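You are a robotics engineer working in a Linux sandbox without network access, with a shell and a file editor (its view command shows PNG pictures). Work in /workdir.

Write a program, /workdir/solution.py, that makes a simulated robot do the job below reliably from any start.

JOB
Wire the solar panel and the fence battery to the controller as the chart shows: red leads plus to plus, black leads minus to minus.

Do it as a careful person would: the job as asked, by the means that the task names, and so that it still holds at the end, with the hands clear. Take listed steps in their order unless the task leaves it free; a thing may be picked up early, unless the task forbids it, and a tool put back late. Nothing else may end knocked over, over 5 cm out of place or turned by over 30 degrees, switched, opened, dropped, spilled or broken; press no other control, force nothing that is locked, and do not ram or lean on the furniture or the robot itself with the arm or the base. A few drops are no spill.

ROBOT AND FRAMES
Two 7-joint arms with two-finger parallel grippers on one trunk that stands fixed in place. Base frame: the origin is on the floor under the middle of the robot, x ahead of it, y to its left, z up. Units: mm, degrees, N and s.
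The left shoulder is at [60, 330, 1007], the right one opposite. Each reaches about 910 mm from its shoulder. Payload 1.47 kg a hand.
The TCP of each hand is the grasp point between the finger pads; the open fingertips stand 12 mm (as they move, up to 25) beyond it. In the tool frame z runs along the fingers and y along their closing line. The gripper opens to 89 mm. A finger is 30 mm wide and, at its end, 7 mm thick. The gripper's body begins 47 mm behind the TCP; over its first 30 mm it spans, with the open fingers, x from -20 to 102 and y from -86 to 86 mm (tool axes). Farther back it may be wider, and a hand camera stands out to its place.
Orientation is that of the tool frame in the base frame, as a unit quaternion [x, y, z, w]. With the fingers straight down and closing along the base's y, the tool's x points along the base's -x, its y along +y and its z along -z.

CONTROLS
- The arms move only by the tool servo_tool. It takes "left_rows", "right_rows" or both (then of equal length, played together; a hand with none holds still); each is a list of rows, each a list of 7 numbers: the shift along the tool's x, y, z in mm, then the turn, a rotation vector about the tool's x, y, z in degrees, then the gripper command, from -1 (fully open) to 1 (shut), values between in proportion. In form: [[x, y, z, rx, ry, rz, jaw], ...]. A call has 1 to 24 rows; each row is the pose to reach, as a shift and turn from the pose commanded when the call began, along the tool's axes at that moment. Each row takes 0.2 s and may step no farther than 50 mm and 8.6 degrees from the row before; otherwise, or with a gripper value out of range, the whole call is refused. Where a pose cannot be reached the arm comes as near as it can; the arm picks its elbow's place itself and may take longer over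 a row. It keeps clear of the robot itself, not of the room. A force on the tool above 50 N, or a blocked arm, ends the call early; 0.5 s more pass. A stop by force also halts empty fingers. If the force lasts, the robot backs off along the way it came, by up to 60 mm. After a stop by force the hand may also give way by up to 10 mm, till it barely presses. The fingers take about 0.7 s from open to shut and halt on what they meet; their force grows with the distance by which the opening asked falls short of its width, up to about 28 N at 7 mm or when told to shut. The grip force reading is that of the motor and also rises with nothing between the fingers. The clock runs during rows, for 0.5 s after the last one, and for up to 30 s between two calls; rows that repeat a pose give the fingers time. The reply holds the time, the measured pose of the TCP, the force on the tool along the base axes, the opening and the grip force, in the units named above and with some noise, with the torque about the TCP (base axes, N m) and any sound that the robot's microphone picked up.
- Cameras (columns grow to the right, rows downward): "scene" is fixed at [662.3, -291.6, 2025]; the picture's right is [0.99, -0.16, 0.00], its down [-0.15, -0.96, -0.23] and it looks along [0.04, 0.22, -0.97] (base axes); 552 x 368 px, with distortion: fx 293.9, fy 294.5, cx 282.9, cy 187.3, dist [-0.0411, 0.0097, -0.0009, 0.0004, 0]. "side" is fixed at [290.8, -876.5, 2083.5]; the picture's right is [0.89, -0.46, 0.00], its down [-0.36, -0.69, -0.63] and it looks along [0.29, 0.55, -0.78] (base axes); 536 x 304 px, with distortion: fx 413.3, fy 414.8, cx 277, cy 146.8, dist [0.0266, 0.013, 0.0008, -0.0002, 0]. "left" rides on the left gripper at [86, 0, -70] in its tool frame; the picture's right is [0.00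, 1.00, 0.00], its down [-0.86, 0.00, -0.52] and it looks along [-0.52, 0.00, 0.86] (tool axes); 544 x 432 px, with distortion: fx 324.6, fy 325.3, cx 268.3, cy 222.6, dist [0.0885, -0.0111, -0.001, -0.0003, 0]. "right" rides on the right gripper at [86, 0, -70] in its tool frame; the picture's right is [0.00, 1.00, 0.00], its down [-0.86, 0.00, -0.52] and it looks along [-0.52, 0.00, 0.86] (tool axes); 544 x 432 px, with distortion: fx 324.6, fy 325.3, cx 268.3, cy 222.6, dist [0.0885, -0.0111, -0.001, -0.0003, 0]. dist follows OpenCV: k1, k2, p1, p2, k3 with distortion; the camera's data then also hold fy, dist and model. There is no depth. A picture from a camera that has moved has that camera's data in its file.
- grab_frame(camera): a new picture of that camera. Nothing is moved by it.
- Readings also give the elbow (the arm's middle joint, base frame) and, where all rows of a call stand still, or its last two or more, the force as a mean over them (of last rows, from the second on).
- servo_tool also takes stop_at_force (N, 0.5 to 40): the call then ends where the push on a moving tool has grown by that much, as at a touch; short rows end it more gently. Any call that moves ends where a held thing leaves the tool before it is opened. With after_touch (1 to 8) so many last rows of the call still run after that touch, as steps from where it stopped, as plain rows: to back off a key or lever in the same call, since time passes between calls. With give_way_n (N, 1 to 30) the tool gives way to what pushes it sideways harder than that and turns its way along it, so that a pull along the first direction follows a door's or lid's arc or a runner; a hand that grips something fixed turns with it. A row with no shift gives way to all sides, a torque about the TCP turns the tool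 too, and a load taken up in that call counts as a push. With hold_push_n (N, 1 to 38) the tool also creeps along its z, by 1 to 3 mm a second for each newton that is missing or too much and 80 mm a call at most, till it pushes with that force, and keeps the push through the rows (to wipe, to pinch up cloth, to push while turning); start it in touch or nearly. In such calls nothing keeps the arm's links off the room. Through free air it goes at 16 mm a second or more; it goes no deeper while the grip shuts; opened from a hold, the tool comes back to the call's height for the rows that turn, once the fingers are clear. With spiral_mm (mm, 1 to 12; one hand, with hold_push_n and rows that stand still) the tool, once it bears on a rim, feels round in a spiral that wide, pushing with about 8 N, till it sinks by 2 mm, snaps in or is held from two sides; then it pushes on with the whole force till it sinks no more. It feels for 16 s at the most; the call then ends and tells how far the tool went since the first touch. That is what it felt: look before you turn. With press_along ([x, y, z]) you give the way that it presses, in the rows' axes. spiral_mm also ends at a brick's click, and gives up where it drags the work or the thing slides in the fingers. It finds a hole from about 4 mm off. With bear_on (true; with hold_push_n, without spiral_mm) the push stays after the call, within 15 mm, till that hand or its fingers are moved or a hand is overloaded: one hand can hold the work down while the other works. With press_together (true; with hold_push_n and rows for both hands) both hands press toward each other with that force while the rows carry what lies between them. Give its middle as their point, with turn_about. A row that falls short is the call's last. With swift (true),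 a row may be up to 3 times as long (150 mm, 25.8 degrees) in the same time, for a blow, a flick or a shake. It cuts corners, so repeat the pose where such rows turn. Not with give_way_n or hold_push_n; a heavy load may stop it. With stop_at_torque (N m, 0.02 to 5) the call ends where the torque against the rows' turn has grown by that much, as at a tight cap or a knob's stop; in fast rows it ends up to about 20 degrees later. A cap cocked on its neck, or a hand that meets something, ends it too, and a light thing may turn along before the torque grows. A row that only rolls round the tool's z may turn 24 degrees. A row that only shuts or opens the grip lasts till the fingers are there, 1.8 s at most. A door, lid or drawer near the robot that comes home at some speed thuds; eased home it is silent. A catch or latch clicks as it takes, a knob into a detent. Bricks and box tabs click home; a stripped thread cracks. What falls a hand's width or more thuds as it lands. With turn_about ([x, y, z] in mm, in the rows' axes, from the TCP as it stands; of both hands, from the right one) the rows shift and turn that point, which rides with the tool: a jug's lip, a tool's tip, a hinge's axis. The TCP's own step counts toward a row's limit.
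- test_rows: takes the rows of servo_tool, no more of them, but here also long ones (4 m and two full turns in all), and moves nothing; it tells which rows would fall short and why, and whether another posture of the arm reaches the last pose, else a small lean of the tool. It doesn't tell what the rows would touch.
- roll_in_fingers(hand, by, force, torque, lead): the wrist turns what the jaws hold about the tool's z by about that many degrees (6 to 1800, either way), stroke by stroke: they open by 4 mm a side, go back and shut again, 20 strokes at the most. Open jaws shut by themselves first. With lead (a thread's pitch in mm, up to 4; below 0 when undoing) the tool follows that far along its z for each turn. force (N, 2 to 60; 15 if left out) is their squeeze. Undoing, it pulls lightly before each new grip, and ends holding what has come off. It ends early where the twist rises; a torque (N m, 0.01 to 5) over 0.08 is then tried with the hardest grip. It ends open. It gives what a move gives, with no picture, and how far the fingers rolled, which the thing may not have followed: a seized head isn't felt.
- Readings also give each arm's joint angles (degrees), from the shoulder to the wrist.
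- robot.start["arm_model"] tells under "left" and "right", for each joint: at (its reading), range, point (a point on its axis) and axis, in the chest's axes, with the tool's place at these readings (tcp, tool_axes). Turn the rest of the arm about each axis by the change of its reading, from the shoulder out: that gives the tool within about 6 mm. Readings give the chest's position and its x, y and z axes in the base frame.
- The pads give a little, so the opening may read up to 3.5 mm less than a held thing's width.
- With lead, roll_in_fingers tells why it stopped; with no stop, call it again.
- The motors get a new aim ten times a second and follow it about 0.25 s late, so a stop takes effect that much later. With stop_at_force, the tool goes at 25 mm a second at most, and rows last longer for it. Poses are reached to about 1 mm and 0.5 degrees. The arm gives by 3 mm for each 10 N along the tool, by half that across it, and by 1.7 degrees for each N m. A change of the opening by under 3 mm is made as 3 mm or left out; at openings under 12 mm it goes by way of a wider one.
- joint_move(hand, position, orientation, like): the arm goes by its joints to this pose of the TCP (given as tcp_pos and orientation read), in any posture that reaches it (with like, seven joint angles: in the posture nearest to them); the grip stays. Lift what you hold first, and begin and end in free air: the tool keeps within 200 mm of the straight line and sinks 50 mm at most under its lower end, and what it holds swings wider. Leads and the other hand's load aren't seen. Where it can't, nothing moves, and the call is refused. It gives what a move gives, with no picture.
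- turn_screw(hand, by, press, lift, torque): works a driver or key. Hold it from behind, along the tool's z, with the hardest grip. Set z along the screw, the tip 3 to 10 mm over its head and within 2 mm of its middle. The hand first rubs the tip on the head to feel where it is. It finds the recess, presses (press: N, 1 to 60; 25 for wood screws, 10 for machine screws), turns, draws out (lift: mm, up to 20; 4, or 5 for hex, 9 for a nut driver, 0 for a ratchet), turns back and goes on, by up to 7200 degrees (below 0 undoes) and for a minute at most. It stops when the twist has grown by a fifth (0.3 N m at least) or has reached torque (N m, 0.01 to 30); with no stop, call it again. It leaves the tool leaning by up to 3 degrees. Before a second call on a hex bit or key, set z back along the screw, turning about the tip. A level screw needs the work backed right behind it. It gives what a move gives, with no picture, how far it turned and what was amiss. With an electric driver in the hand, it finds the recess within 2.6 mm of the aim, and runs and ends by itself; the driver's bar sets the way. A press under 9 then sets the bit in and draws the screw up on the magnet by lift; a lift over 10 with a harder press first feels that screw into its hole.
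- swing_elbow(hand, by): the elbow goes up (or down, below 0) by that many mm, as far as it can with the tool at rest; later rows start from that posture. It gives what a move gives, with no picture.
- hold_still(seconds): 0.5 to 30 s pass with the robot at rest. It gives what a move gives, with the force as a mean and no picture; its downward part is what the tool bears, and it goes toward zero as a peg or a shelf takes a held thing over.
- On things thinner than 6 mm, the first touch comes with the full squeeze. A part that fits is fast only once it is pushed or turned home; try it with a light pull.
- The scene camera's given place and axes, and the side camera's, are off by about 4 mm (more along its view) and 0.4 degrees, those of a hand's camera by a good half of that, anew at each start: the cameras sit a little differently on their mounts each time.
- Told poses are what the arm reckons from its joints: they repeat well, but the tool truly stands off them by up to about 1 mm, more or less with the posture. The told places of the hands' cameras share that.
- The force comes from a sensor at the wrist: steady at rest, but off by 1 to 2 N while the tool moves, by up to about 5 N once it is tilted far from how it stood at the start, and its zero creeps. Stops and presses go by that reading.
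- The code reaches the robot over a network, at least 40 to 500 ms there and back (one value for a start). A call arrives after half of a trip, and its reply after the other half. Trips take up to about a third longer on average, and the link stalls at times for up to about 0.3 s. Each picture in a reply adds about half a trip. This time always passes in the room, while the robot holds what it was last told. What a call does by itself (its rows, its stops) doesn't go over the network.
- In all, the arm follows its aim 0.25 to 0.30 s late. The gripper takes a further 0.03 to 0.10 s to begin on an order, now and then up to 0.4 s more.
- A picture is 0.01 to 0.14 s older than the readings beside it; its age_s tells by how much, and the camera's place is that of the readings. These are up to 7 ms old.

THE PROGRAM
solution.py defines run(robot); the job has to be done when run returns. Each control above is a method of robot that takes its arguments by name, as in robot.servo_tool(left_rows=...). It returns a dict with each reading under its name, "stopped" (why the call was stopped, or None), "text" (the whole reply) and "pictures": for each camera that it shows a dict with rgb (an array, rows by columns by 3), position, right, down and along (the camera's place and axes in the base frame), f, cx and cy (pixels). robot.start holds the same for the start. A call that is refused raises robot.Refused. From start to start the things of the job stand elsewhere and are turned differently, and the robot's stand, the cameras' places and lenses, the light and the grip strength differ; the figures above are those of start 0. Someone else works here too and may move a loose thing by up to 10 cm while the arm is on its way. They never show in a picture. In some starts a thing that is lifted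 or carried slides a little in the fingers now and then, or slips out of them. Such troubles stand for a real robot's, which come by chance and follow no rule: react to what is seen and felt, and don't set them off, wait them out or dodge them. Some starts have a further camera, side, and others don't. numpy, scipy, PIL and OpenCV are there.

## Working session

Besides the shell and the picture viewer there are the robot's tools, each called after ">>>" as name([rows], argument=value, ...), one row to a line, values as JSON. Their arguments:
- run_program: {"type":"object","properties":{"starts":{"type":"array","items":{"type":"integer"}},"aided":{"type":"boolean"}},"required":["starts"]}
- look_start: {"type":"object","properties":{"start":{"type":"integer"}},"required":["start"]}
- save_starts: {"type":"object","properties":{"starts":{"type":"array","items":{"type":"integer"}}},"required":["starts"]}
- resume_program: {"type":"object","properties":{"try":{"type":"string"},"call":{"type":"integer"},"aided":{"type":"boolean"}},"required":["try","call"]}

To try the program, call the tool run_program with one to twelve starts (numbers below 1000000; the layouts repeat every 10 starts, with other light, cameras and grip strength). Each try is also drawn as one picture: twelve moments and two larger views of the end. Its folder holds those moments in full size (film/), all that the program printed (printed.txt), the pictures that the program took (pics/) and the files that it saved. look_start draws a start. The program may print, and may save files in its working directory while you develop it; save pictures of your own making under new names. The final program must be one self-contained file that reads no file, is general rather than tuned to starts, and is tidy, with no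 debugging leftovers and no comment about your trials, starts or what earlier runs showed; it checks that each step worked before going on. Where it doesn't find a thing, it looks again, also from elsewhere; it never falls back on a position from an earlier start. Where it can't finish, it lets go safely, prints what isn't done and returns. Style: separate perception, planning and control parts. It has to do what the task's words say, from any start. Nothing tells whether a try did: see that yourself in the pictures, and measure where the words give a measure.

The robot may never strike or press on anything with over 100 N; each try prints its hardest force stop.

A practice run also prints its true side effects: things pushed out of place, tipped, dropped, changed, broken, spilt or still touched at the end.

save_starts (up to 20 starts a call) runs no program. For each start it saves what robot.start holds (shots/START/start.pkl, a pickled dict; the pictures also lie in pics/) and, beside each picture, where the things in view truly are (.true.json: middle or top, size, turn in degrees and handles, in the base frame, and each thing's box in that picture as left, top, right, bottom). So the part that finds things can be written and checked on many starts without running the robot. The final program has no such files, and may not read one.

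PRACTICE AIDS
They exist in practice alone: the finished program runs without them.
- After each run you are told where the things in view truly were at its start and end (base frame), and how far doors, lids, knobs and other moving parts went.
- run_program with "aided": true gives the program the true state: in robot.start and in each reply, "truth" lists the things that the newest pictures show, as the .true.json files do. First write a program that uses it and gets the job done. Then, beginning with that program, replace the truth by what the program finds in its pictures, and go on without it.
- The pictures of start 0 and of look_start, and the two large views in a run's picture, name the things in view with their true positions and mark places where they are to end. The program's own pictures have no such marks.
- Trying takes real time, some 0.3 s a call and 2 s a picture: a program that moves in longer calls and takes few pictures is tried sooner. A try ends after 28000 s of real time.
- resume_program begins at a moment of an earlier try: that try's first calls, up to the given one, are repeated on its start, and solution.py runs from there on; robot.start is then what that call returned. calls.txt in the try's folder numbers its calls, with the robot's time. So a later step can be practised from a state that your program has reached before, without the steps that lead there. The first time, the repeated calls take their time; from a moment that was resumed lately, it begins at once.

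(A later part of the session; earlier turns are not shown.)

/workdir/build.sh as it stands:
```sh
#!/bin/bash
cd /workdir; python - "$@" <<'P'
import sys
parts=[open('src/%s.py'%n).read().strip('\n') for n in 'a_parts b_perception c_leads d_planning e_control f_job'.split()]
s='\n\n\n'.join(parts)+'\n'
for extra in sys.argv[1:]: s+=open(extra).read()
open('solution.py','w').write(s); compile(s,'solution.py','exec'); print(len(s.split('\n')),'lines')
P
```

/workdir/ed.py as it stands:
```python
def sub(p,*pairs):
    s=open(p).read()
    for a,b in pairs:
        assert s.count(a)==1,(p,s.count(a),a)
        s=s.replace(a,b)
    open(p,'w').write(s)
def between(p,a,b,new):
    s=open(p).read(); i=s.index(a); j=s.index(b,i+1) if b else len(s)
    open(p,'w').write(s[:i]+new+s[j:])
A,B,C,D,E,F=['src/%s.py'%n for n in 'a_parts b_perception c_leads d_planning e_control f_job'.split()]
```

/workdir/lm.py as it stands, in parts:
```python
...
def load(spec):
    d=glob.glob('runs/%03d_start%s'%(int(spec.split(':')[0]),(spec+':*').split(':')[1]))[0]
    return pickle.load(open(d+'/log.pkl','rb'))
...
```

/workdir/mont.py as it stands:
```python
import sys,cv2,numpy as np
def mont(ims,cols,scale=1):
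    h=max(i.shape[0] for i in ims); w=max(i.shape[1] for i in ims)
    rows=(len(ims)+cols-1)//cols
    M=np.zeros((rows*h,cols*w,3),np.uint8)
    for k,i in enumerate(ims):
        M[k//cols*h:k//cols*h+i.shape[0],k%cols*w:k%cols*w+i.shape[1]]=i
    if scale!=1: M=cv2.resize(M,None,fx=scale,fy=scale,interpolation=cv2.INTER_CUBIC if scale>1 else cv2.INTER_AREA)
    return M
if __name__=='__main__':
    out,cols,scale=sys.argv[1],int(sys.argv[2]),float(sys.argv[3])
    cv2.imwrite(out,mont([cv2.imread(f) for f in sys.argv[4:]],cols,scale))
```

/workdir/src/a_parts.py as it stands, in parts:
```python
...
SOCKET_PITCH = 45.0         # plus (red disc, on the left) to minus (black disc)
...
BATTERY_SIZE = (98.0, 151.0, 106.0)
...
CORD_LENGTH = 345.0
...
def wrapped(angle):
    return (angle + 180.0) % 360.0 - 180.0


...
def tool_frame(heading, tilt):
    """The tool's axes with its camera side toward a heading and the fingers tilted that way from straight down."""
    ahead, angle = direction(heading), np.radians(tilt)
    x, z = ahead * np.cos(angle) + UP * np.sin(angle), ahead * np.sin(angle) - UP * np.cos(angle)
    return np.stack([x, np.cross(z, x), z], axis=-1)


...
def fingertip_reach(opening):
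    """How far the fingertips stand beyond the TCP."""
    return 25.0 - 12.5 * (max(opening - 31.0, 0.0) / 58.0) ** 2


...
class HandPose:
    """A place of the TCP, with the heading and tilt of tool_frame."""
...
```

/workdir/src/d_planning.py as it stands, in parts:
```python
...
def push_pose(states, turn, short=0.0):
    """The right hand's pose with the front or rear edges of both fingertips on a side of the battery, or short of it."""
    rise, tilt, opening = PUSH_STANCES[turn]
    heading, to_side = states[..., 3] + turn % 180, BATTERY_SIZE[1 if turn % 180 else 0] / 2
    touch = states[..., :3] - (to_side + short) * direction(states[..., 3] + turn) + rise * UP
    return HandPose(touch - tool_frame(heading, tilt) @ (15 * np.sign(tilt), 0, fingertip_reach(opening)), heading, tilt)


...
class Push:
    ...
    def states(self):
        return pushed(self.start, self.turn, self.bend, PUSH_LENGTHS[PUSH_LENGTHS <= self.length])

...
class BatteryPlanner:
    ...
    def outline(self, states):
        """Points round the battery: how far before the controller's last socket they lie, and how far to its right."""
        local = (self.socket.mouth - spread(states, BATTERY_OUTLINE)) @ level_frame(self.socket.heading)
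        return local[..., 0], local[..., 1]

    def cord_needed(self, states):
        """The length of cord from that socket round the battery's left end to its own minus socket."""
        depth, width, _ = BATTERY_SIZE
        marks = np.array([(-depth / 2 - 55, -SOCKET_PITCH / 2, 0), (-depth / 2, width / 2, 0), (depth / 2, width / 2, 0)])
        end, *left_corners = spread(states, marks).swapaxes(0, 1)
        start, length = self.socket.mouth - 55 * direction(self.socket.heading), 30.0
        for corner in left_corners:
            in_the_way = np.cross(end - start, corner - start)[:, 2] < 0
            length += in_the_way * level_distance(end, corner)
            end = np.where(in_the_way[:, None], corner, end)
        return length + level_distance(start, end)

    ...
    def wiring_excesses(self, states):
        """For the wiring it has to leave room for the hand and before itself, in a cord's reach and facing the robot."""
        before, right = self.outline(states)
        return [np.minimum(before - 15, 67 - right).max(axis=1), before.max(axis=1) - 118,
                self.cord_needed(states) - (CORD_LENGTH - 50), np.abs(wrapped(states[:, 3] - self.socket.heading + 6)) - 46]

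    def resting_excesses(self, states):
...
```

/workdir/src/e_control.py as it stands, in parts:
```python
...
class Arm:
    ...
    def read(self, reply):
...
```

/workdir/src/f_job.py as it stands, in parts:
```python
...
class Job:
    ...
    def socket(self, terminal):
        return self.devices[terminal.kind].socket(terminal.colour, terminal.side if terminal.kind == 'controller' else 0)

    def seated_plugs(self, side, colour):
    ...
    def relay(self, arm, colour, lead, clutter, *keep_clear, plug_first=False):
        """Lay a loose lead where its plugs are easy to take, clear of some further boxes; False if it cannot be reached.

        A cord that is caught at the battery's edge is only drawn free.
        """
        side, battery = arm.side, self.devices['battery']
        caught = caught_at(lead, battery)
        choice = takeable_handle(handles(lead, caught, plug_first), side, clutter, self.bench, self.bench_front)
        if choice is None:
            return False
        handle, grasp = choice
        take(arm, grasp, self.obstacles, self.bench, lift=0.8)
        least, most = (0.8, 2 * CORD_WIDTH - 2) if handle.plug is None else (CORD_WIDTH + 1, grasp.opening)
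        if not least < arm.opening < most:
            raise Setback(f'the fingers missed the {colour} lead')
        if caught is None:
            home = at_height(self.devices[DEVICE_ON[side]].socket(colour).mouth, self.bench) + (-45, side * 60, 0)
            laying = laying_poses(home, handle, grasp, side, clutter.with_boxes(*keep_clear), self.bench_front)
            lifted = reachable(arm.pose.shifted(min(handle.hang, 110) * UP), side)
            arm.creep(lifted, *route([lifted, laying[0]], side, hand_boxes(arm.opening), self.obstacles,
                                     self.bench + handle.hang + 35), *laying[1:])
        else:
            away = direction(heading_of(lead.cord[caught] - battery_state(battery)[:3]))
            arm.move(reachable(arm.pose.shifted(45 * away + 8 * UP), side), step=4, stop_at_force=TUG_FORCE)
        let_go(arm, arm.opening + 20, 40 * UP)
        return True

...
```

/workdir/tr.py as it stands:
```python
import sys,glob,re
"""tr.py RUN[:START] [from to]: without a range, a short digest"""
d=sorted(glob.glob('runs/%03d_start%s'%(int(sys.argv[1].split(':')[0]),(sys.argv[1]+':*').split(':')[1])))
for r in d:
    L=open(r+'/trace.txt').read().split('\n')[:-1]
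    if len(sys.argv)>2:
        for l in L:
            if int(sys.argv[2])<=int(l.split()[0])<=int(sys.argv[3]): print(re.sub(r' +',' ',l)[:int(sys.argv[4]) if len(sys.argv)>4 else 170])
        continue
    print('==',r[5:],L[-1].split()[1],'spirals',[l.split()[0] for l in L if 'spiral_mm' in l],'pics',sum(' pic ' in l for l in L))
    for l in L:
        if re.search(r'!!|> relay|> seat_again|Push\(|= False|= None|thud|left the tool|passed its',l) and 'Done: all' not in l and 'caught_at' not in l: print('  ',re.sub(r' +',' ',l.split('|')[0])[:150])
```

```bash
cd /workdir && python - <<'P'
exec(open('ed.py').read())
sub(D,
('''    """The right hand's pose with the front or rear edges of both fingertips on a side of the battery, or short of it."""''',
 '''    """The right hand's pose with the edges of both fingertips on a side of the battery, or short of it."""'''),
('''    return HandPose(touch - tool_frame(heading, tilt) @ (15 * np.sign(tilt), 0, fingertip_reach(opening)), heading, tilt)
''','''    edge = (15 * np.sign(tilt), 0, fingertip_reach(opening))
    return HandPose(touch - tool_frame(heading, tilt) @ edge, heading, tilt)
'''),
('''        depth, width, _ = BATTERY_SIZE
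        marks = np.array([(-depth / 2 - 55, -SOCKET_PITCH / 2, 0), (-depth / 2, width / 2, 0), (depth / 2, width / 2, 0)])
''','''        depth, width, _ = np.array(BATTERY_SIZE) / 2
        marks = np.array([(-depth - 55, -SOCKET_PITCH / 2, 0), (-depth, width, 0), (depth, width, 0)])
'''),
('''        """For the wiring it has to leave room for the hand and before itself, in a cord's reach and facing the robot."""
        before, right = self.outline(states)
        return [np.minimum(before - 15, 67 - right).max(axis=1), before.max(axis=1) - 118,
                self.cord_needed(states) - (CORD_LENGTH - 50), np.abs(wrapped(states[:, 3] - self.socket.heading + 6)) - 46]
''','''        """To be wired it has to leave room for the hand and before itself, be in a cord's reach and face the robot."""
        before, right = self.outline(states)
        turned = np.abs(wrapped(states[:, 3] - self.socket.heading + 6))
        return [np.minimum(before - 15, 67 - right).max(axis=1), before.max(axis=1) - 118,
                self.cord_needed(states) - (CORD_LENGTH - 50), turned - 46]
'''))
sub(F,
('''        return self.devices[terminal.kind].socket(terminal.colour, terminal.side if terminal.kind == 'controller' else 0)
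''','''        pair = terminal.side if terminal.kind == 'controller' else 0
        return self.devices[terminal.kind].socket(terminal.colour, pair)
'''),
('''        """Lay a loose lead where its plugs are easy to take, clear of some further boxes; False if it cannot be reached.
''','''        """Lay a loose lead where its plugs are easy to take, clear of some further boxes; False if it is out of reach.
'''))
P
awk 'length>120{print FILENAME": "FNR": "length}' src/*.py; cp -r src old/src_036; ./build.sh dev.py
```

```text
1845 lines
```

>>> run_program(starts=[200,201,202,203,204,205,206,207,208,209], aided=false)

```text
start 200: the program ran to its end; ended at 865 s after 381 calls; force stops 0; side effects: none; picture: runs/037_start200/film.png
truly, at the start (base frame, mm): red lead middle [551.0, 420.0, 743.0]; red plug middle [646.0, 479.0, 747.0], turned -73.0 degrees; red plug middle [662.0, 427.0, 747.0], turned -73.0 degrees; black lead middle [586.0, 305.0, 743.0]; black plug middle [670.0, 377.0, 747.0], turned -63.0 degrees; black plug middle [695.0, 329.0, 747.0], turned -63.0 degrees; red lead middle [568.0, -335.0, 743.0]; red plug middle [676.0, -307.0, 747.0], turned -89.0 degrees; red plug middle [677.0, -361.0, 747.0], turned -89.0 degrees; black lead middle [718.0, -381.0, 743.0]; black plug middle [784.0, -286.0, 747.0], turned -69.0 degrees; black plug middle [803.0, -336.0, 747.0], turned -69.0 degrees; fence battery middle [653.0, -105.0, 793.0], turned -68.0 degrees
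truly, at the end (base frame, mm): red lead middle [583.0, 192.0, 765.0]; red plug middle [686.0, 266.0, 778.0], turned -90.0 degrees; red plug middle [687.0, 115.0, 778.0], turned -90.0 degrees; black lead middle [592.0, 149.0, 771.0]; black plug middle [687.0, 70.0, 778.0], turned -90.0 degrees; black plug middle [687.0, 220.0, 778.0], turned 67.0 degrees; red lead middle [564.0, -71.0, 761.0]; red plug middle [583.0, -152.0, 778.0], turned -54.0 degrees; red plug middle [686.0, 10.0, 778.0], turned -89.0 degrees; black lead middle [574.0, -124.0, 781.0]; black plug middle [686.0, -35.0, 778.0], turned -89.0 degrees; black plug middle [609.0, -189.0, 778.0], turned -56.0 degrees; fence battery middle [645.0, -135.0, 793.0], turned -54.0 degrees
Done: all eight plugs are seated.
TRUTH 
time 864.8 calls 381

start 201: the program ran to its end; ended at 617 s after 328 calls; force stops 0; side effects: none; picture: runs/037_start201/film.png
truly, at the start (base frame, mm): red lead middle [770.0, 485.0, 743.0]; red plug middle [881.0, 474.0, 747.0], turned -110.0 degrees; red plug middle [863.0, 423.0, 747.0], turned -110.0 degrees; black lead middle [542.0, 328.0, 743.0]; black plug middle [641.0, 377.0, 747.0], turned -78.0 degrees; black plug middle [652.0, 324.0, 747.0], turned -78.0 degrees; red lead middle [615.0, -298.0, 743.0]; red plug middle [726.0, -301.0, 747.0], turned -106.0 degrees; red plug middle [712.0, -353.0, 747.0], turned -106.0 degrees; black lead middle [665.0, -406.0, 743.0]; black plug middle [775.0, -414.0, 747.0], turned -108.0 degrees; black plug middle [759.0, -465.0, 747.0], turned -108.0 degrees
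truly, at the end (base frame, mm): red lead middle [583.0, 190.0, 761.0]; red plug middle [686.0, 265.0, 778.0], turned -90.0 degrees; red plug middle [686.0, 115.0, 778.0], turned -90.0 degrees; black lead middle [584.0, 144.0, 759.0]; black plug middle [686.0, 220.0, 778.0], turned -89.0 degrees; black plug middle [687.0, 69.0, 778.0], turned -90.0 degrees; red lead middle [597.0, -75.0, 771.0]; red plug middle [694.0, -154.0, 778.0], turned -128.0 degrees; red plug middle [687.0, 10.0, 778.0], turned -89.0 degrees; black lead middle [602.0, -114.0, 765.0]; black plug middle [686.0, -198.0, 778.0], turned -101.0 degrees; black plug middle [687.0, -35.0, 777.0], turned -89.0 degrees
Done: all eight plugs are seated.
TRUTH 
time 617.4 calls 328

start 202: the program ran to its end; ended at 960 s after 394 calls; force stops 0; side effects: none; picture: runs/037_start202/film.png
truly, at the start (base frame, mm): red lead middle [598.0, 600.0, 743.0]; red plug middle [708.0, 582.0, 747.0], turned -113.0 degrees; red plug middle [687.0, 532.0, 747.0], turned -113.0 degrees; black lead middle [576.0, 284.0, 743.0]; black plug middle [648.0, 369.0, 747.0], turned -54.0 degrees; black plug middle [679.0, 325.0, 747.0], turned -54.0 degrees; red lead middle [788.0, -142.0, 743.0]; red plug middle [890.0, -188.0, 747.0], turned -128.0 degrees; red plug middle [855.0, -229.0, 747.0], turned -128.0 degrees; black lead middle [694.0, -511.0, 743.0]; black plug middle [764.0, -425.0, 747.0], turned -53.0 degrees; black plug middle [797.0, -468.0, 747.0], turned -53.0 degrees; fence battery middle [624.0, -88.0, 793.0], turned -70.0 degrees
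truly, at the end (base frame, mm): red lead middle [583.0, 190.0, 761.0]; red plug middle [686.0, 265.0, 778.0], turned -90.0 degrees; red plug middle [686.0, 114.0, 778.0], turned -90.0 degrees; black lead middle [584.0, 145.0, 759.0]; black plug middle [686.0, 220.0, 778.0], turned -90.0 degrees; black plug middle [686.0, 70.0, 778.0], turned -90.0 degrees; red lead middle [557.0, -51.0, 759.0]; red plug middle [558.0, -132.0, 778.0], turned -57.0 degrees; red plug middle [687.0, 10.0, 778.0], turned -89.0 degrees; black lead middle [553.0, -88.0, 769.0]; black plug middle [583.0, -170.0, 778.0], turned -57.0 degrees; black plug middle [686.0, -34.0, 778.0], turned -91.0 degrees
Done: all eight plugs are seated.
TRUTH 
time 960.1 calls 394

start 203: the program ran to its end; ended at 727 s after 362 calls; force stops 0; side effects: none; picture: runs/037_start203/film.png
truly, at the start (base frame, mm): red lead middle [604.0, 569.0, 743.0]; red plug middle [715.0, 558.0, 747.0], turned -110.0 degrees; red plug middle [697.0, 507.0, 747.0], turned -110.0 degrees; black lead middle [534.0, 331.0, 743.0]; black plug middle [641.0, 361.0, 747.0], turned -88.0 degrees; black plug middle [643.0, 307.0, 747.0], turned -88.0 degrees; red lead middle [757.0, -293.0, 743.0]; red plug middle [853.0, -237.0, 747.0], turned -74.0 degrees; red plug middle [868.0, -289.0, 747.0], turned -73.0 degrees; black lead middle [563.0, -403.0, 743.0]; black plug middle [673.0, -395.0, 747.0], turned -100.0 degrees; black plug middle [664.0, -448.0, 747.0], turned -100.0 degrees; fence battery middle [705.0, -190.0, 793.0], turned -121.0 degrees
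truly, at the end (base frame, mm): red lead middle [584.0, 190.0, 761.0]; red plug middle [686.0, 265.0, 778.0], turned -90.0 degrees; red plug middle [687.0, 114.0, 778.0], turned -90.0 degrees; black lead middle [585.0, 145.0, 759.0]; black plug middle [686.0, 220.0, 778.0], turned -90.0 degrees; black plug middle [687.0, 70.0, 778.0], turned -90.0 degrees; red lead middle [576.0, -41.0, 759.0]; red plug middle [686.0, 10.0, 778.0], turned -90.0 degrees; red plug middle [665.0, -139.0, 778.0], turned -123.0 degrees; black lead middle [583.0, -83.0, 763.0]; black plug middle [641.0, -177.0, 778.0], turned -123.0 degrees; black plug middle [687.0, -34.0, 778.0], turned -90.0 degrees; fence battery middle [704.0, -190.0, 793.0], turned -123.0 degrees
Done: all eight plugs are seated.
TRUTH 
time 726.5 calls 362

start 204: the program ran to its end; ended at 900 s after 419 calls; force stops 0; side effects: none; picture: runs/037_start204/film.png
truly, at the start (base frame, mm): red lead middle [716.0, 513.0, 743.0]; red plug middle [821.0, 549.0, 747.0], turned -85.0 degrees; red plug middle [825.0, 495.0, 747.0], turned -85.0 degrees; black lead middle [545.0, 313.0, 743.0]; black plug middle [643.0, 365.0, 747.0], turned -76.0 degrees; black plug middle [656.0, 312.0, 747.0], turned -76.0 degrees; red lead middle [605.0, -337.0, 743.0]; red plug middle [708.0, -294.0, 747.0], turned -81.0 degrees; red plug middle [716.0, -347.0, 747.0], turned -81.0 degrees; black lead middle [567.0, -494.0, 743.0]; black plug middle [648.0, -418.0, 747.0], turned -61.0 degrees; black plug middle [674.0, -466.0, 747.0], turned -61.0 degrees; fence battery middle [618.0, -66.0, 793.0], turned -54.0 degrees
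truly, at the end (base frame, mm): red lead middle [584.0, 190.0, 761.0]; red plug middle [686.0, 266.0, 778.0], turned -90.0 degrees; red plug middle [687.0, 115.0, 778.0], turned -90.0 degrees; black lead middle [585.0, 145.0, 759.0]; black plug middle [687.0, 220.0, 778.0], turned -90.0 degrees; black plug middle [686.0, 70.0, 778.0], turned -90.0 degrees; red lead middle [541.0, -63.0, 757.0]; red plug middle [687.0, 10.0, 778.0], turned -90.0 degrees; red plug middle [556.0, -135.0, 778.0], turned -40.0 degrees; black lead middle [557.0, -86.0, 774.0]; black plug middle [591.0, -163.0, 778.0], turned -40.0 degrees; black plug middle [687.0, -34.0, 778.0], turned -92.0 degrees
Done: all eight plugs are seated.
TRUTH 
time 899.7 calls 419

start 205: the program ran to its end; ended at 767 s after 387 calls; force stops 0; side effects: none; picture: runs/037_start205/film.png
truly, at the start (base frame, mm): red lead middle [758.0, 412.0, 743.0]; red plug middle [842.0, 485.0, 747.0], turned -63.0 degrees; red plug middle [867.0, 437.0, 747.0], turned -63.0 degrees; black lead middle [578.0, 452.0, 743.0]; black plug middle [689.0, 451.0, 747.0], turned -104.0 degrees; black plug middle [675.0, 399.0, 747.0], turned -104.0 degrees; red lead middle [559.0, -270.0, 743.0]; red plug middle [669.0, -285.0, 747.0], turned -111.0 degrees; red plug middle [649.0, -335.0, 747.0], turned -111.0 degrees; black lead middle [662.0, -422.0, 743.0]; black plug middle [772.0, -434.0, 747.0], turned -110.0 degrees; black plug middle [753.0, -485.0, 747.0], turned -110.0 degrees; fence battery middle [647.0, -150.0, 793.0], turned -116.0 degrees
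truly, at the end (base frame, mm): red lead middle [584.0, 190.0, 761.0]; red plug middle [686.0, 266.0, 778.0], turned -90.0 degrees; red plug middle [686.0, 115.0, 778.0], turned -90.0 degrees; black lead middle [585.0, 145.0, 759.0]; black plug middle [686.0, 220.0, 778.0], turned -90.0 degrees; black plug middle [686.0, 70.0, 778.0], turned -90.0 degrees; red lead middle [585.0, -31.0, 760.0]; red plug middle [652.0, -121.0, 778.0], turned -127.0 degrees; red plug middle [686.0, 10.0, 778.0], turned -90.0 degrees; black lead middle [576.0, -64.0, 765.0]; black plug middle [625.0, -158.0, 778.0], turned -127.0 degrees; black plug middle [686.0, -35.0, 778.0], turned -90.0 degrees; fence battery middle [687.0, -176.0, 793.0], turned -127.0 degrees
Done: all eight plugs are seated.
TRUTH 
time 766.6 calls 387

start 206: the program ran to its end; ended at 685 s after 307 calls; force stops 0; side effects: none; picture: runs/037_start206/film.png
truly, at the start (base frame, mm): red lead middle [665.0, 463.0, 743.0]; red plug middle [741.0, 544.0, 747.0], turned -57.0 degrees; red plug middle [771.0, 499.0, 747.0], turned -57.0 degrees; black lead middle [593.0, 415.0, 744.0]; black plug middle [703.0, 415.0, 747.0], turned -105.0 degrees; black plug middle [690.0, 359.0, 747.0], turned -106.0 degrees; red lead middle [667.0, -312.0, 743.0]; red plug middle [777.0, -296.0, 747.0], turned -96.0 degrees; red plug middle [772.0, -350.0, 747.0], turned -96.0 degrees; black lead middle [749.0, -511.0, 743.0]; black plug middle [842.0, -452.0, 747.0], turned -72.0 degrees; black plug middle [859.0, -503.0, 747.0], turned -72.0 degrees
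truly, at the end (base frame, mm): red lead middle [584.0, 190.0, 761.0]; red plug middle [687.0, 265.0, 778.0], turned -90.0 degrees; red plug middle [687.0, 114.0, 778.0], turned -90.0 degrees; black lead middle [585.0, 145.0, 759.0]; black plug middle [687.0, 221.0, 778.0], turned -90.0 degrees; black plug middle [686.0, 69.0, 778.0], turned -90.0 degrees; red lead middle [607.0, -84.0, 770.0]; red plug middle [714.0, -154.0, 778.0], turned 139.0 degrees; red plug middle [686.0, 10.0, 778.0], turned -90.0 degrees; black lead middle [615.0, -121.0, 769.0]; black plug middle [713.0, -199.0, 778.0], turned -91.0 degrees; black plug middle [686.0, -35.0, 778.0], turned -89.0 degrees
Done: all eight plugs are seated.
TRUTH 
time 685.2 calls 307

start 207: the program ran to its end; ended at 659 s after 313 calls; force stops 0; side effects: none; picture: runs/037_start207/film.png
truly, at the start (base frame, mm): red lead middle [581.0, 502.0, 743.0]; red plug middle [674.0, 562.0, 747.0], turned -69.0 degrees; red plug middle [688.0, 520.0, 747.0], turned -68.0 degrees; black lead middle [648.0, 441.0, 743.0]; black plug middle [756.0, 466.0, 747.0], turned -91.0 degrees; black plug middle [755.0, 412.0, 747.0], turned -91.0 degrees; red lead middle [669.0, -348.0, 743.0]; red plug middle [759.0, -283.0, 747.0], turned -68.0 degrees; red plug middle [779.0, -334.0, 747.0], turned -68.0 degrees; black lead middle [801.0, -357.0, 743.0]; black plug middle [904.0, -306.0, 747.0], turned -107.0 degrees; black plug middle [888.0, -358.0, 747.0], turned -107.0 degrees
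truly, at the end (base frame, mm): red lead middle [584.0, 190.0, 761.0]; red plug middle [686.0, 266.0, 778.0], turned -90.0 degrees; red plug middle [687.0, 115.0, 778.0], turned -90.0 degrees; black lead middle [585.0, 145.0, 759.0]; black plug middle [687.0, 220.0, 778.0], turned -90.0 degrees; black plug middle [687.0, 70.0, 778.0], turned -90.0 degrees; red lead middle [607.0, -49.0, 760.0]; red plug middle [686.0, 11.0, 778.0], turned -90.0 degrees; red plug middle [714.0, -143.0, 778.0], turned -91.0 degrees; black lead middle [639.0, -97.0, 763.0]; black plug middle [686.0, -35.0, 778.0], turned -89.0 degrees; black plug middle [714.0, -188.0, 778.0], turned -91.0 degrees
Done: all eight plugs are seated.
TRUTH 
time 659.0 calls 313

start 208: the program ran to its end; ended at 756 s after 330 calls; force stops 0; side effects: none; picture: runs/037_start208/film.png
truly, at the start (base frame, mm): red lead middle [651.0, 501.0, 743.0]; red plug middle [745.0, 562.0, 747.0], turned -71.0 degrees; red plug middle [762.0, 510.0, 747.0], turned -71.0 degrees; black lead middle [625.0, 432.0, 769.0]; black plug middle [728.0, 388.0, 749.0], turned 158.0 degrees; black plug middle [688.0, 356.0, 747.0], turned -165.0 degrees; red lead middle [660.0, -294.0, 743.0]; red plug middle [772.0, -291.0, 747.0], turned -102.0 degrees; red plug middle [760.0, -343.0, 747.0], turned -102.0 degrees; black lead middle [603.0, -421.0, 743.0]; black plug middle [714.0, -424.0, 747.0], turned -106.0 degrees; black plug middle [700.0, -476.0, 747.0], turned -106.0 degrees; fence battery middle [699.0, -171.0, 793.0], turned -117.0 degrees
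truly, at the end (base frame, mm): red lead middle [583.0, 189.0, 764.0]; red plug middle [686.0, 265.0, 778.0], turned -89.0 degrees; red plug middle [686.0, 114.0, 778.0], turned -90.0 degrees; black lead middle [585.0, 149.0, 760.0]; black plug middle [687.0, 220.0, 778.0], turned -89.0 degrees; black plug middle [687.0, 70.0, 778.0], turned -63.0 degrees; red lead middle [586.0, -37.0, 761.0]; red plug middle [656.0, -124.0, 778.0], turned -118.0 degrees; red plug middle [687.0, 10.0, 778.0], turned -90.0 degrees; black lead middle [579.0, -75.0, 762.0]; black plug middle [636.0, -164.0, 778.0], turned -117.0 degrees; black plug middle [686.0, -34.0, 778.0], turned -90.0 degrees
Done: all eight plugs are seated.
TRUTH 
time 755.5 calls 330

start 209: the program ran to its end; ended at 863 s after 394 calls; force stops 0; side effects: none; picture: runs/037_start209/film.png
truly, at the start (base frame, mm): red lead middle [615.0, 555.0, 743.0]; red plug middle [725.0, 570.0, 747.0], turned -96.0 degrees; red plug middle [719.0, 516.0, 747.0], turned -96.0 degrees; black lead middle [625.0, 337.0, 743.0]; black plug middle [710.0, 409.0, 747.0], turned -63.0 degrees; black plug middle [734.0, 361.0, 747.0], turned -63.0 degrees; red lead middle [547.0, -276.0, 743.0]; red plug middle [635.0, -208.0, 747.0], turned -66.0 degrees; red plug middle [657.0, -257.0, 747.0], turned -66.0 degrees; black lead middle [786.0, -461.0, 743.0]; black plug middle [881.0, -403.0, 747.0], turned -72.0 degrees; black plug middle [897.0, -454.0, 747.0], turned -72.0 degrees; fence battery middle [771.0, -162.0, 793.0], turned -90.0 degrees
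truly, at the end (base frame, mm): red lead middle [583.0, 192.0, 765.0]; red plug middle [686.0, 266.0, 778.0], turned -90.0 degrees; red plug middle [686.0, 115.0, 778.0], turned -90.0 degrees; black lead middle [592.0, 148.0, 771.0]; black plug middle [687.0, 70.0, 778.0], turned -90.0 degrees; black plug middle [686.0, 220.0, 778.0], turned -89.0 degrees; red lead middle [596.0, -69.0, 760.0]; red plug middle [686.0, 10.0, 778.0], turned -90.0 degrees; red plug middle [711.0, -139.0, 778.0], turned -91.0 degrees; black lead middle [615.0, -114.0, 765.0]; black plug middle [711.0, -184.0, 778.0], turned -91.0 degrees; black plug middle [686.0, -35.0, 778.0], turned -90.0 degrees
Setback at the panel's minus socket: the fingers missed the black plug
Setback at the panel's minus socket: the fingers missed the black plug
Done: all eight plugs are seated.
TRUTH 
time 863.0 calls 394
```

```bash
cd /workdir && python tr.py 037; grep -n "missed" runs/037_start209/trace.txt; grep -n "tracked_battery\|pushes_" runs/037_start205/trace.txt
```

```text
== 037_start200 865s spirals [] pics 45
    17 32s pushes_aside = [Push(90 -0.15 50), Push(270 0.00 140)] 
    40 78s pushes_aside = [Push(270 0.00 160)] 
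    210 494s pushes_back = [Push(90 0.30 80)] 
== 037_start201 617s spirals [] pics 41
== 037_start202 960s spirals [] pics 52
    17 34s pushes_aside = [Push(270 0.00 120)] 
    22 46s > relay red L(P([ 888.7 -187.8 748.3] -38 s1.21) P([ 853.9 -228.2 748.3] -38 s1.21) s2.06)
    41 117s pushes_aside = [Push(270 0.00 120)] 
    217 561s pushes_back = [Push(90 0.15 90)] 
== 037_start203 726s spirals [] pics 44
    25 43s > relay red L(P([ 867.8 -290. 748.8] 15 s1.12) P([ 852. -239. 748.8] 15 s1.09) s1.98)
== 037_start204 900s spirals ['214'] pics 52
    19 33s pushes_aside = [Push(270 -0.15 170)] 
    25 43s > relay red L(P([ 716.1 -347.6 747.8] 8 s1.14) P([ 708.1 -295. 747.8] 10 s1.13) s2.06)
    44 106s pushes_aside = [Push(270 -0.15 170)] 
    234 526s pushes_back = [Push(90 0.30 140)] 
== 037_start205 767s spirals [] pics 44
    20 32s pushes_aside = [Push(0 -0.45 40)] 
    130 266s pushes_aside = [Push(0 0.45 10)] 
== 037_start206 685s spirals [] pics 40
== 037_start207 659s spirals [] pics 41
== 037_start208 756s spirals [] pics 41
== 037_start209 863s spirals [] pics 52
    229 489s !! Setback at the panel's minus socket: the fingers missed the black plug
    253 531s !! Setback at the panel's minus socket: the fingers missed the black plug
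    265 549s > seat_again the controller's panel minus socket
238: 229   489s !! Setback at the panel's minus socket: the fingers missed the black plug
261: 253   531s !! Setback at the panel's minus socket: the fingers missed the black plug
15:  20    32s    tracked_battery = battery([ 605.  -130.3  779.4] -25.6) | 
16:  20    32s    pushes_aside = [Push(0 -0.45 40)] 
34:  42    72s    tracked_battery = battery([ 644.7 -138.5  779.4] -41.3) | 
35:  42    72s    pushes_aside = [] 
78:  84   178s    tracked_battery = battery([ 644.7 -138.3  779.4] -41.4) | 
79:  84   178s    pushes_aside = [] 
125: 130   266s    tracked_battery = battery([ 645.3 -138.4  779.4] -41.0) | 
126: 130   266s    pushes_aside = [Push(0 0.45 10)] 
142: 152   305s    tracked_battery = battery([ 649.7 -147.8  779.4] -36.1) | 
143: 152   305s    pushes_aside = [] 
185: 195   396s    tracked_battery = battery([ 649.5 -147.9  779.4] -36.4) | 
186: 195   396s    pushes_aside = [] 
225: 233   465s    tracked_battery = battery([ 649.3 -148.3  779.4] -36.4) | 
226: 233   465s    pushes_back = [] 
```

View /workdir/runs/037_start205/film.png

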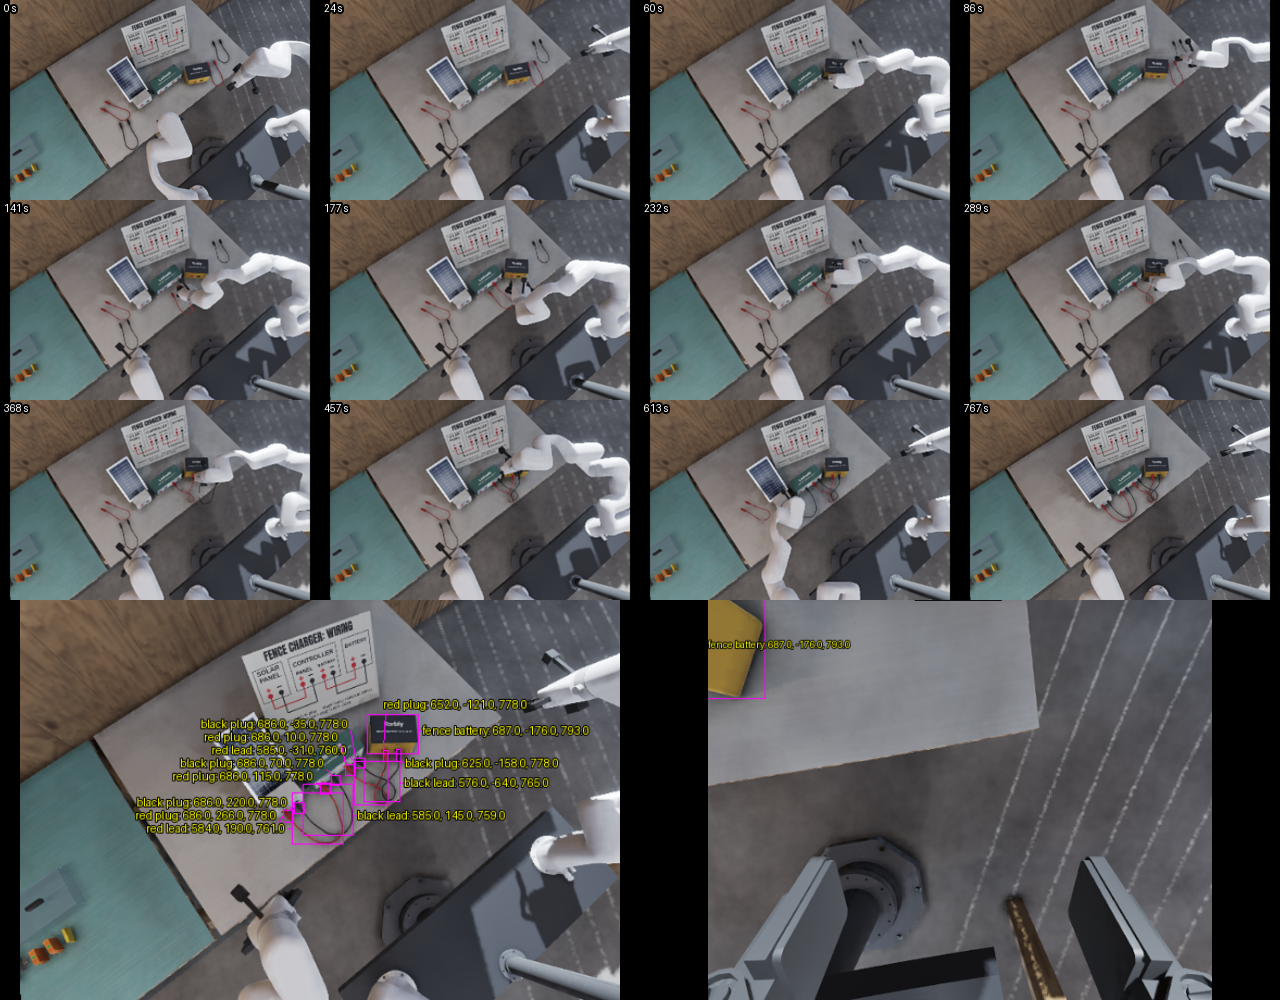

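```bash
cd /workdir && python tr.py 037:209 205 275 210; cat lm.py
```

```text
 205 447s . [671.2 68.9 800.4] f [ 3.1 -3.7 -3.5] w 13.9 
 205 447s holds_against_pull = True 
 206 449s . [671.3 69. 800.6] f [-2.7 -1.9 -0.7] w 13.9 
 206 449s plug_in = True 
 207 450s . [672.4 69.8 800.4] f [-1.1 -0.6 -0.3] w 24.1 
 210 456s > connect the panel's minus socket 1
 212 458s pic 30 find_leads H([ 544. 279. 1017.] 0 33) q [-92 56 117 134 -75 62 56]
 214 463s elbow by 33 left 11 q [-107 61 112 131 -72 58 34] [ 553.6 428.6 1015.7]
 215 463s pic 31 find_leads H([ 554. 429. 1016.] -0 33) q [-107 61 112 131 -72 58 34]
 215 463s find_leads = {black:L(P([641.1 262. 749.6] 50 s0.62) s1.31), red:L(P([720.7 515. 749.6] -6 s1.09) P([726.1 568.4 749.6] -6 s1.09) s2.00)} | 
 217 468s elbow by -68 left 3 q [-84 60 108 128 -88 76 80] [580.4 358.8 974.6]
 219 471s elbow by -33 left 1 q [-54 59 95 113 -90 95 112] [607.9 290. 933.8]
 221 473s . [634. 219.8 888.8] f [-0.8 -0.2 -0.5] w 88.7 
 222 473s pic 32 hover H([634. 220. 889.] 81 33) q [-24 63 80 86 -84 107 135]
 222 473s plug_near = P([637.5 265.2 749.6] 50 s0.64) | 
 222 473s > take G(H([628. 253. 773.] 50 20) 36) 742.6
 223 476s . [633.7 220.1 893.1] f [-0.5 -0.4 -0.5] w 35.7 
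 225 479s elbow by 29 left 6 q [-48 61 88 104 -82 87 106] [627.7 252.7 892.4]
 227 487s . [627.7 252.6 768.5] f [-1. -0.3 0.1] w 35.7 stopped in row 13 (left hand): the force on the tool changed
 228 488s . [627.5 253.1 769.6] f [-0.6 -0.5 -0.3] w 35.7 
 229 489s . [627.6 253. 769.7] f [-0.7 -0.4 -0.2] w 18.0 
 229 489s take = -3.0 
 229 489s !! Setback at the panel's minus socket: the fingers missed the black plug
 229 489s > recover
 230 491s . [627.6 253. 769.7] f [-0.8 -0.3 -0.5] w 25.5 
 231 492s > check_sockets 1
 234 496s pic 33 check_sockets H([613. 68. 900.] 0 48) q [ -39 57 84 122 -115 66 97]
 234 496s find_socket = S([700.7 68.8 780.6] 0.2) 
 234 496s plug_gap = 0.2 
 236 500s > connect the panel's minus socket 2
 238 502s pic 34 find_leads H([ 544. 279. 1017.] 0 33) q [-92 56 117 134 -75 63 56]
 240 507s elbow by 35 left -1 q [-109 58 112 131 -70 55 33] [ 553.7 428.4 1016.1]
 241 507s pic 35 find_leads H([ 554. 428. 1016.] -0 33) q [-109 58 112 131 -70 55 33]
 241 507s find_leads = {black:L(P([639.3 261.4 749.6] 54 s0.65) s1.33), red:L(P([721.1 515.2 749.6] -6 s1.09) P([726.3 568.4 749.6] -6 s1.06) s1.98)} | 
 243 512s elbow by -62 left -4 q [-88 59 105 133 -88 63 67] [577.3 336.1 954.6]
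 245 515s elbow by -31 left -4 q [-62 59 92 126 -97 73 94] [600.5 244.6 892. ]
 246 516s . [600.8 244.8 888.9] f [-0.6 -0.1 -0.3] w 88.4 
 247 516s pic 36 hover H([601. 245. 889.] 23 33) q [-61 59 92 125 -97 73 94]
 247 516s plug_near = P([640.9 260.6 749.6] 54 s0.65) | 
 247 516s > take G(H([632. 248. 773.] 54 20) 36) 742.6
 248 518s . [600.3 244.4 892.7] f [-0.7 -0.1 -0.3] w 35.7 
 251 528s . [631.8 248.1 768.5] f [-0.9 -0.2 0.5] w 35.7 stopped in row 13 (left hand): the force on the tool changed
 252 529s . [631.3 248.2 769.5] f [-0.9 -0.2 -0.3] w 35.7 
 253 531s . [631.4 248. 769.7] f [-1. 0. 0.6] w 19.0 
 253 531s take = -3.0 
 253 531s !! Setback at the panel's minus socket: the fingers missed the black plug
 253 531s > recover
 254 532s . [631.3 248. 769.6] f [-0.6 -0.1 0.1] w 25.5 
 255 534s > check_sockets 1
 258 537s pic 37 check_sockets H([612. 69. 900.] 0 48) q [ -40 57 84 122 -115 66 97]
 258 537s find_socket = S([700.7 69. 780.6] 0.2) 
 258 537s plug_gap = -0.3 
 260 542s > connect the panel's minus socket 3
 262 544s pic 38 find_leads H([ 542. 280. 1017.] -0 33) q [-92 56 117 134 -75 62 56]
 264 549s elbow by 34 left -2 q [-109 58 112 131 -70 55 33] [ 553.8 429.4 1017. ]
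 265 549s pic 39 find_leads H([ 554. 429. 1017.] 0 33) q [-109 58 112 131 -70 55 33]
 265 549s find_leads = {black:L(P([641.7 259.6 749.6] 54 s0.67) s1.34), red:L(P([720.7 515. 749.6] -6 s1.09) P([726.3 568.6 749.6] -6 s1.07) s1.98)} | 
 265 549s > seat_again the controller's panel minus socket
 267 554s elbow by -53 left -7 q [-70 55 98 121 -78 63 58] [605.3 248.2 955.1]
 271 562s . [672.5 69.2 803.5] f [-0.5 0.3 0.4] w 13.9 
 272 566s . [642.4 68.6 803.9] f [-0.9 -0.3 0.3] w 13.9 heard: pop
 272 566s carrying_poses = [H([642. 69. 804.] -0 20), H([ 635. 129. 1008.] 0 35), H([ 635. 229. 1143.] 0 35), H([ 755. 470. 1143.] 0 35), H([ 635. 284. 1008.] -35 20), H([625. 68. 816.] 0 42)] 
 275 616s > insert S([700.9 68.8 780.6] 0.2) 20 0.0
import sys,glob,pickle,cv2,numpy as np
from mont import mont
"""lm.py RUN:START pics(comma or a-b) cols scale"""
def load(spec):
    d=glob.glob('runs/%03d_start%s'%(int(spec.split(':')[0]),(spec+':*').split(':')[1]))[0]
    return pickle.load(open(d+'/log.pkl','rb'))
if __name__=='__main__':
    L=load(sys.argv[1]); ids=[]
    for p in sys.argv[2].split(','):
        a,_,b=p.partition('-'); ids+=range(int(a),int(b or a)+1)
    ims=[]
    for i in ids:
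        im=cv2.cvtColor(L[i-1]['pic']['rgb'],cv2.COLOR_RGB2BGR); cv2.putText(im,'%d %s'%(i,L[i-1]['tag']),(5,im.shape[0]-8),0,0.7,(0,255,255),2); ims.append(im)
    cv2.imwrite('view/a.png',mont(ims,int(sys.argv[3]),float(sys.argv[4])))
```

```bash
cd /workdir && python - <<'P'
import cv2,numpy as np
from lm import load
L=load('037:209')
ims=[]
for i in (30,32,36,40):
    im=cv2.cvtColor(L[i-1]['pic']['rgb'],cv2.COLOR_RGB2BGR); cv2.putText(im,'%d %s'%(i,L[i-1]['tag']),(5,im.shape[0]-8),0,0.7,(0,255,255),2); ims.append(cv2.resize(im,None,fx=1.4,fy=1.4,interpolation=cv2.INTER_CUBIC))
cv2.imwrite('view/a.png',np.vstack([np.hstack(ims[:2]),np.hstack(ims[2:])]))
P
```

```text
(no output)
```

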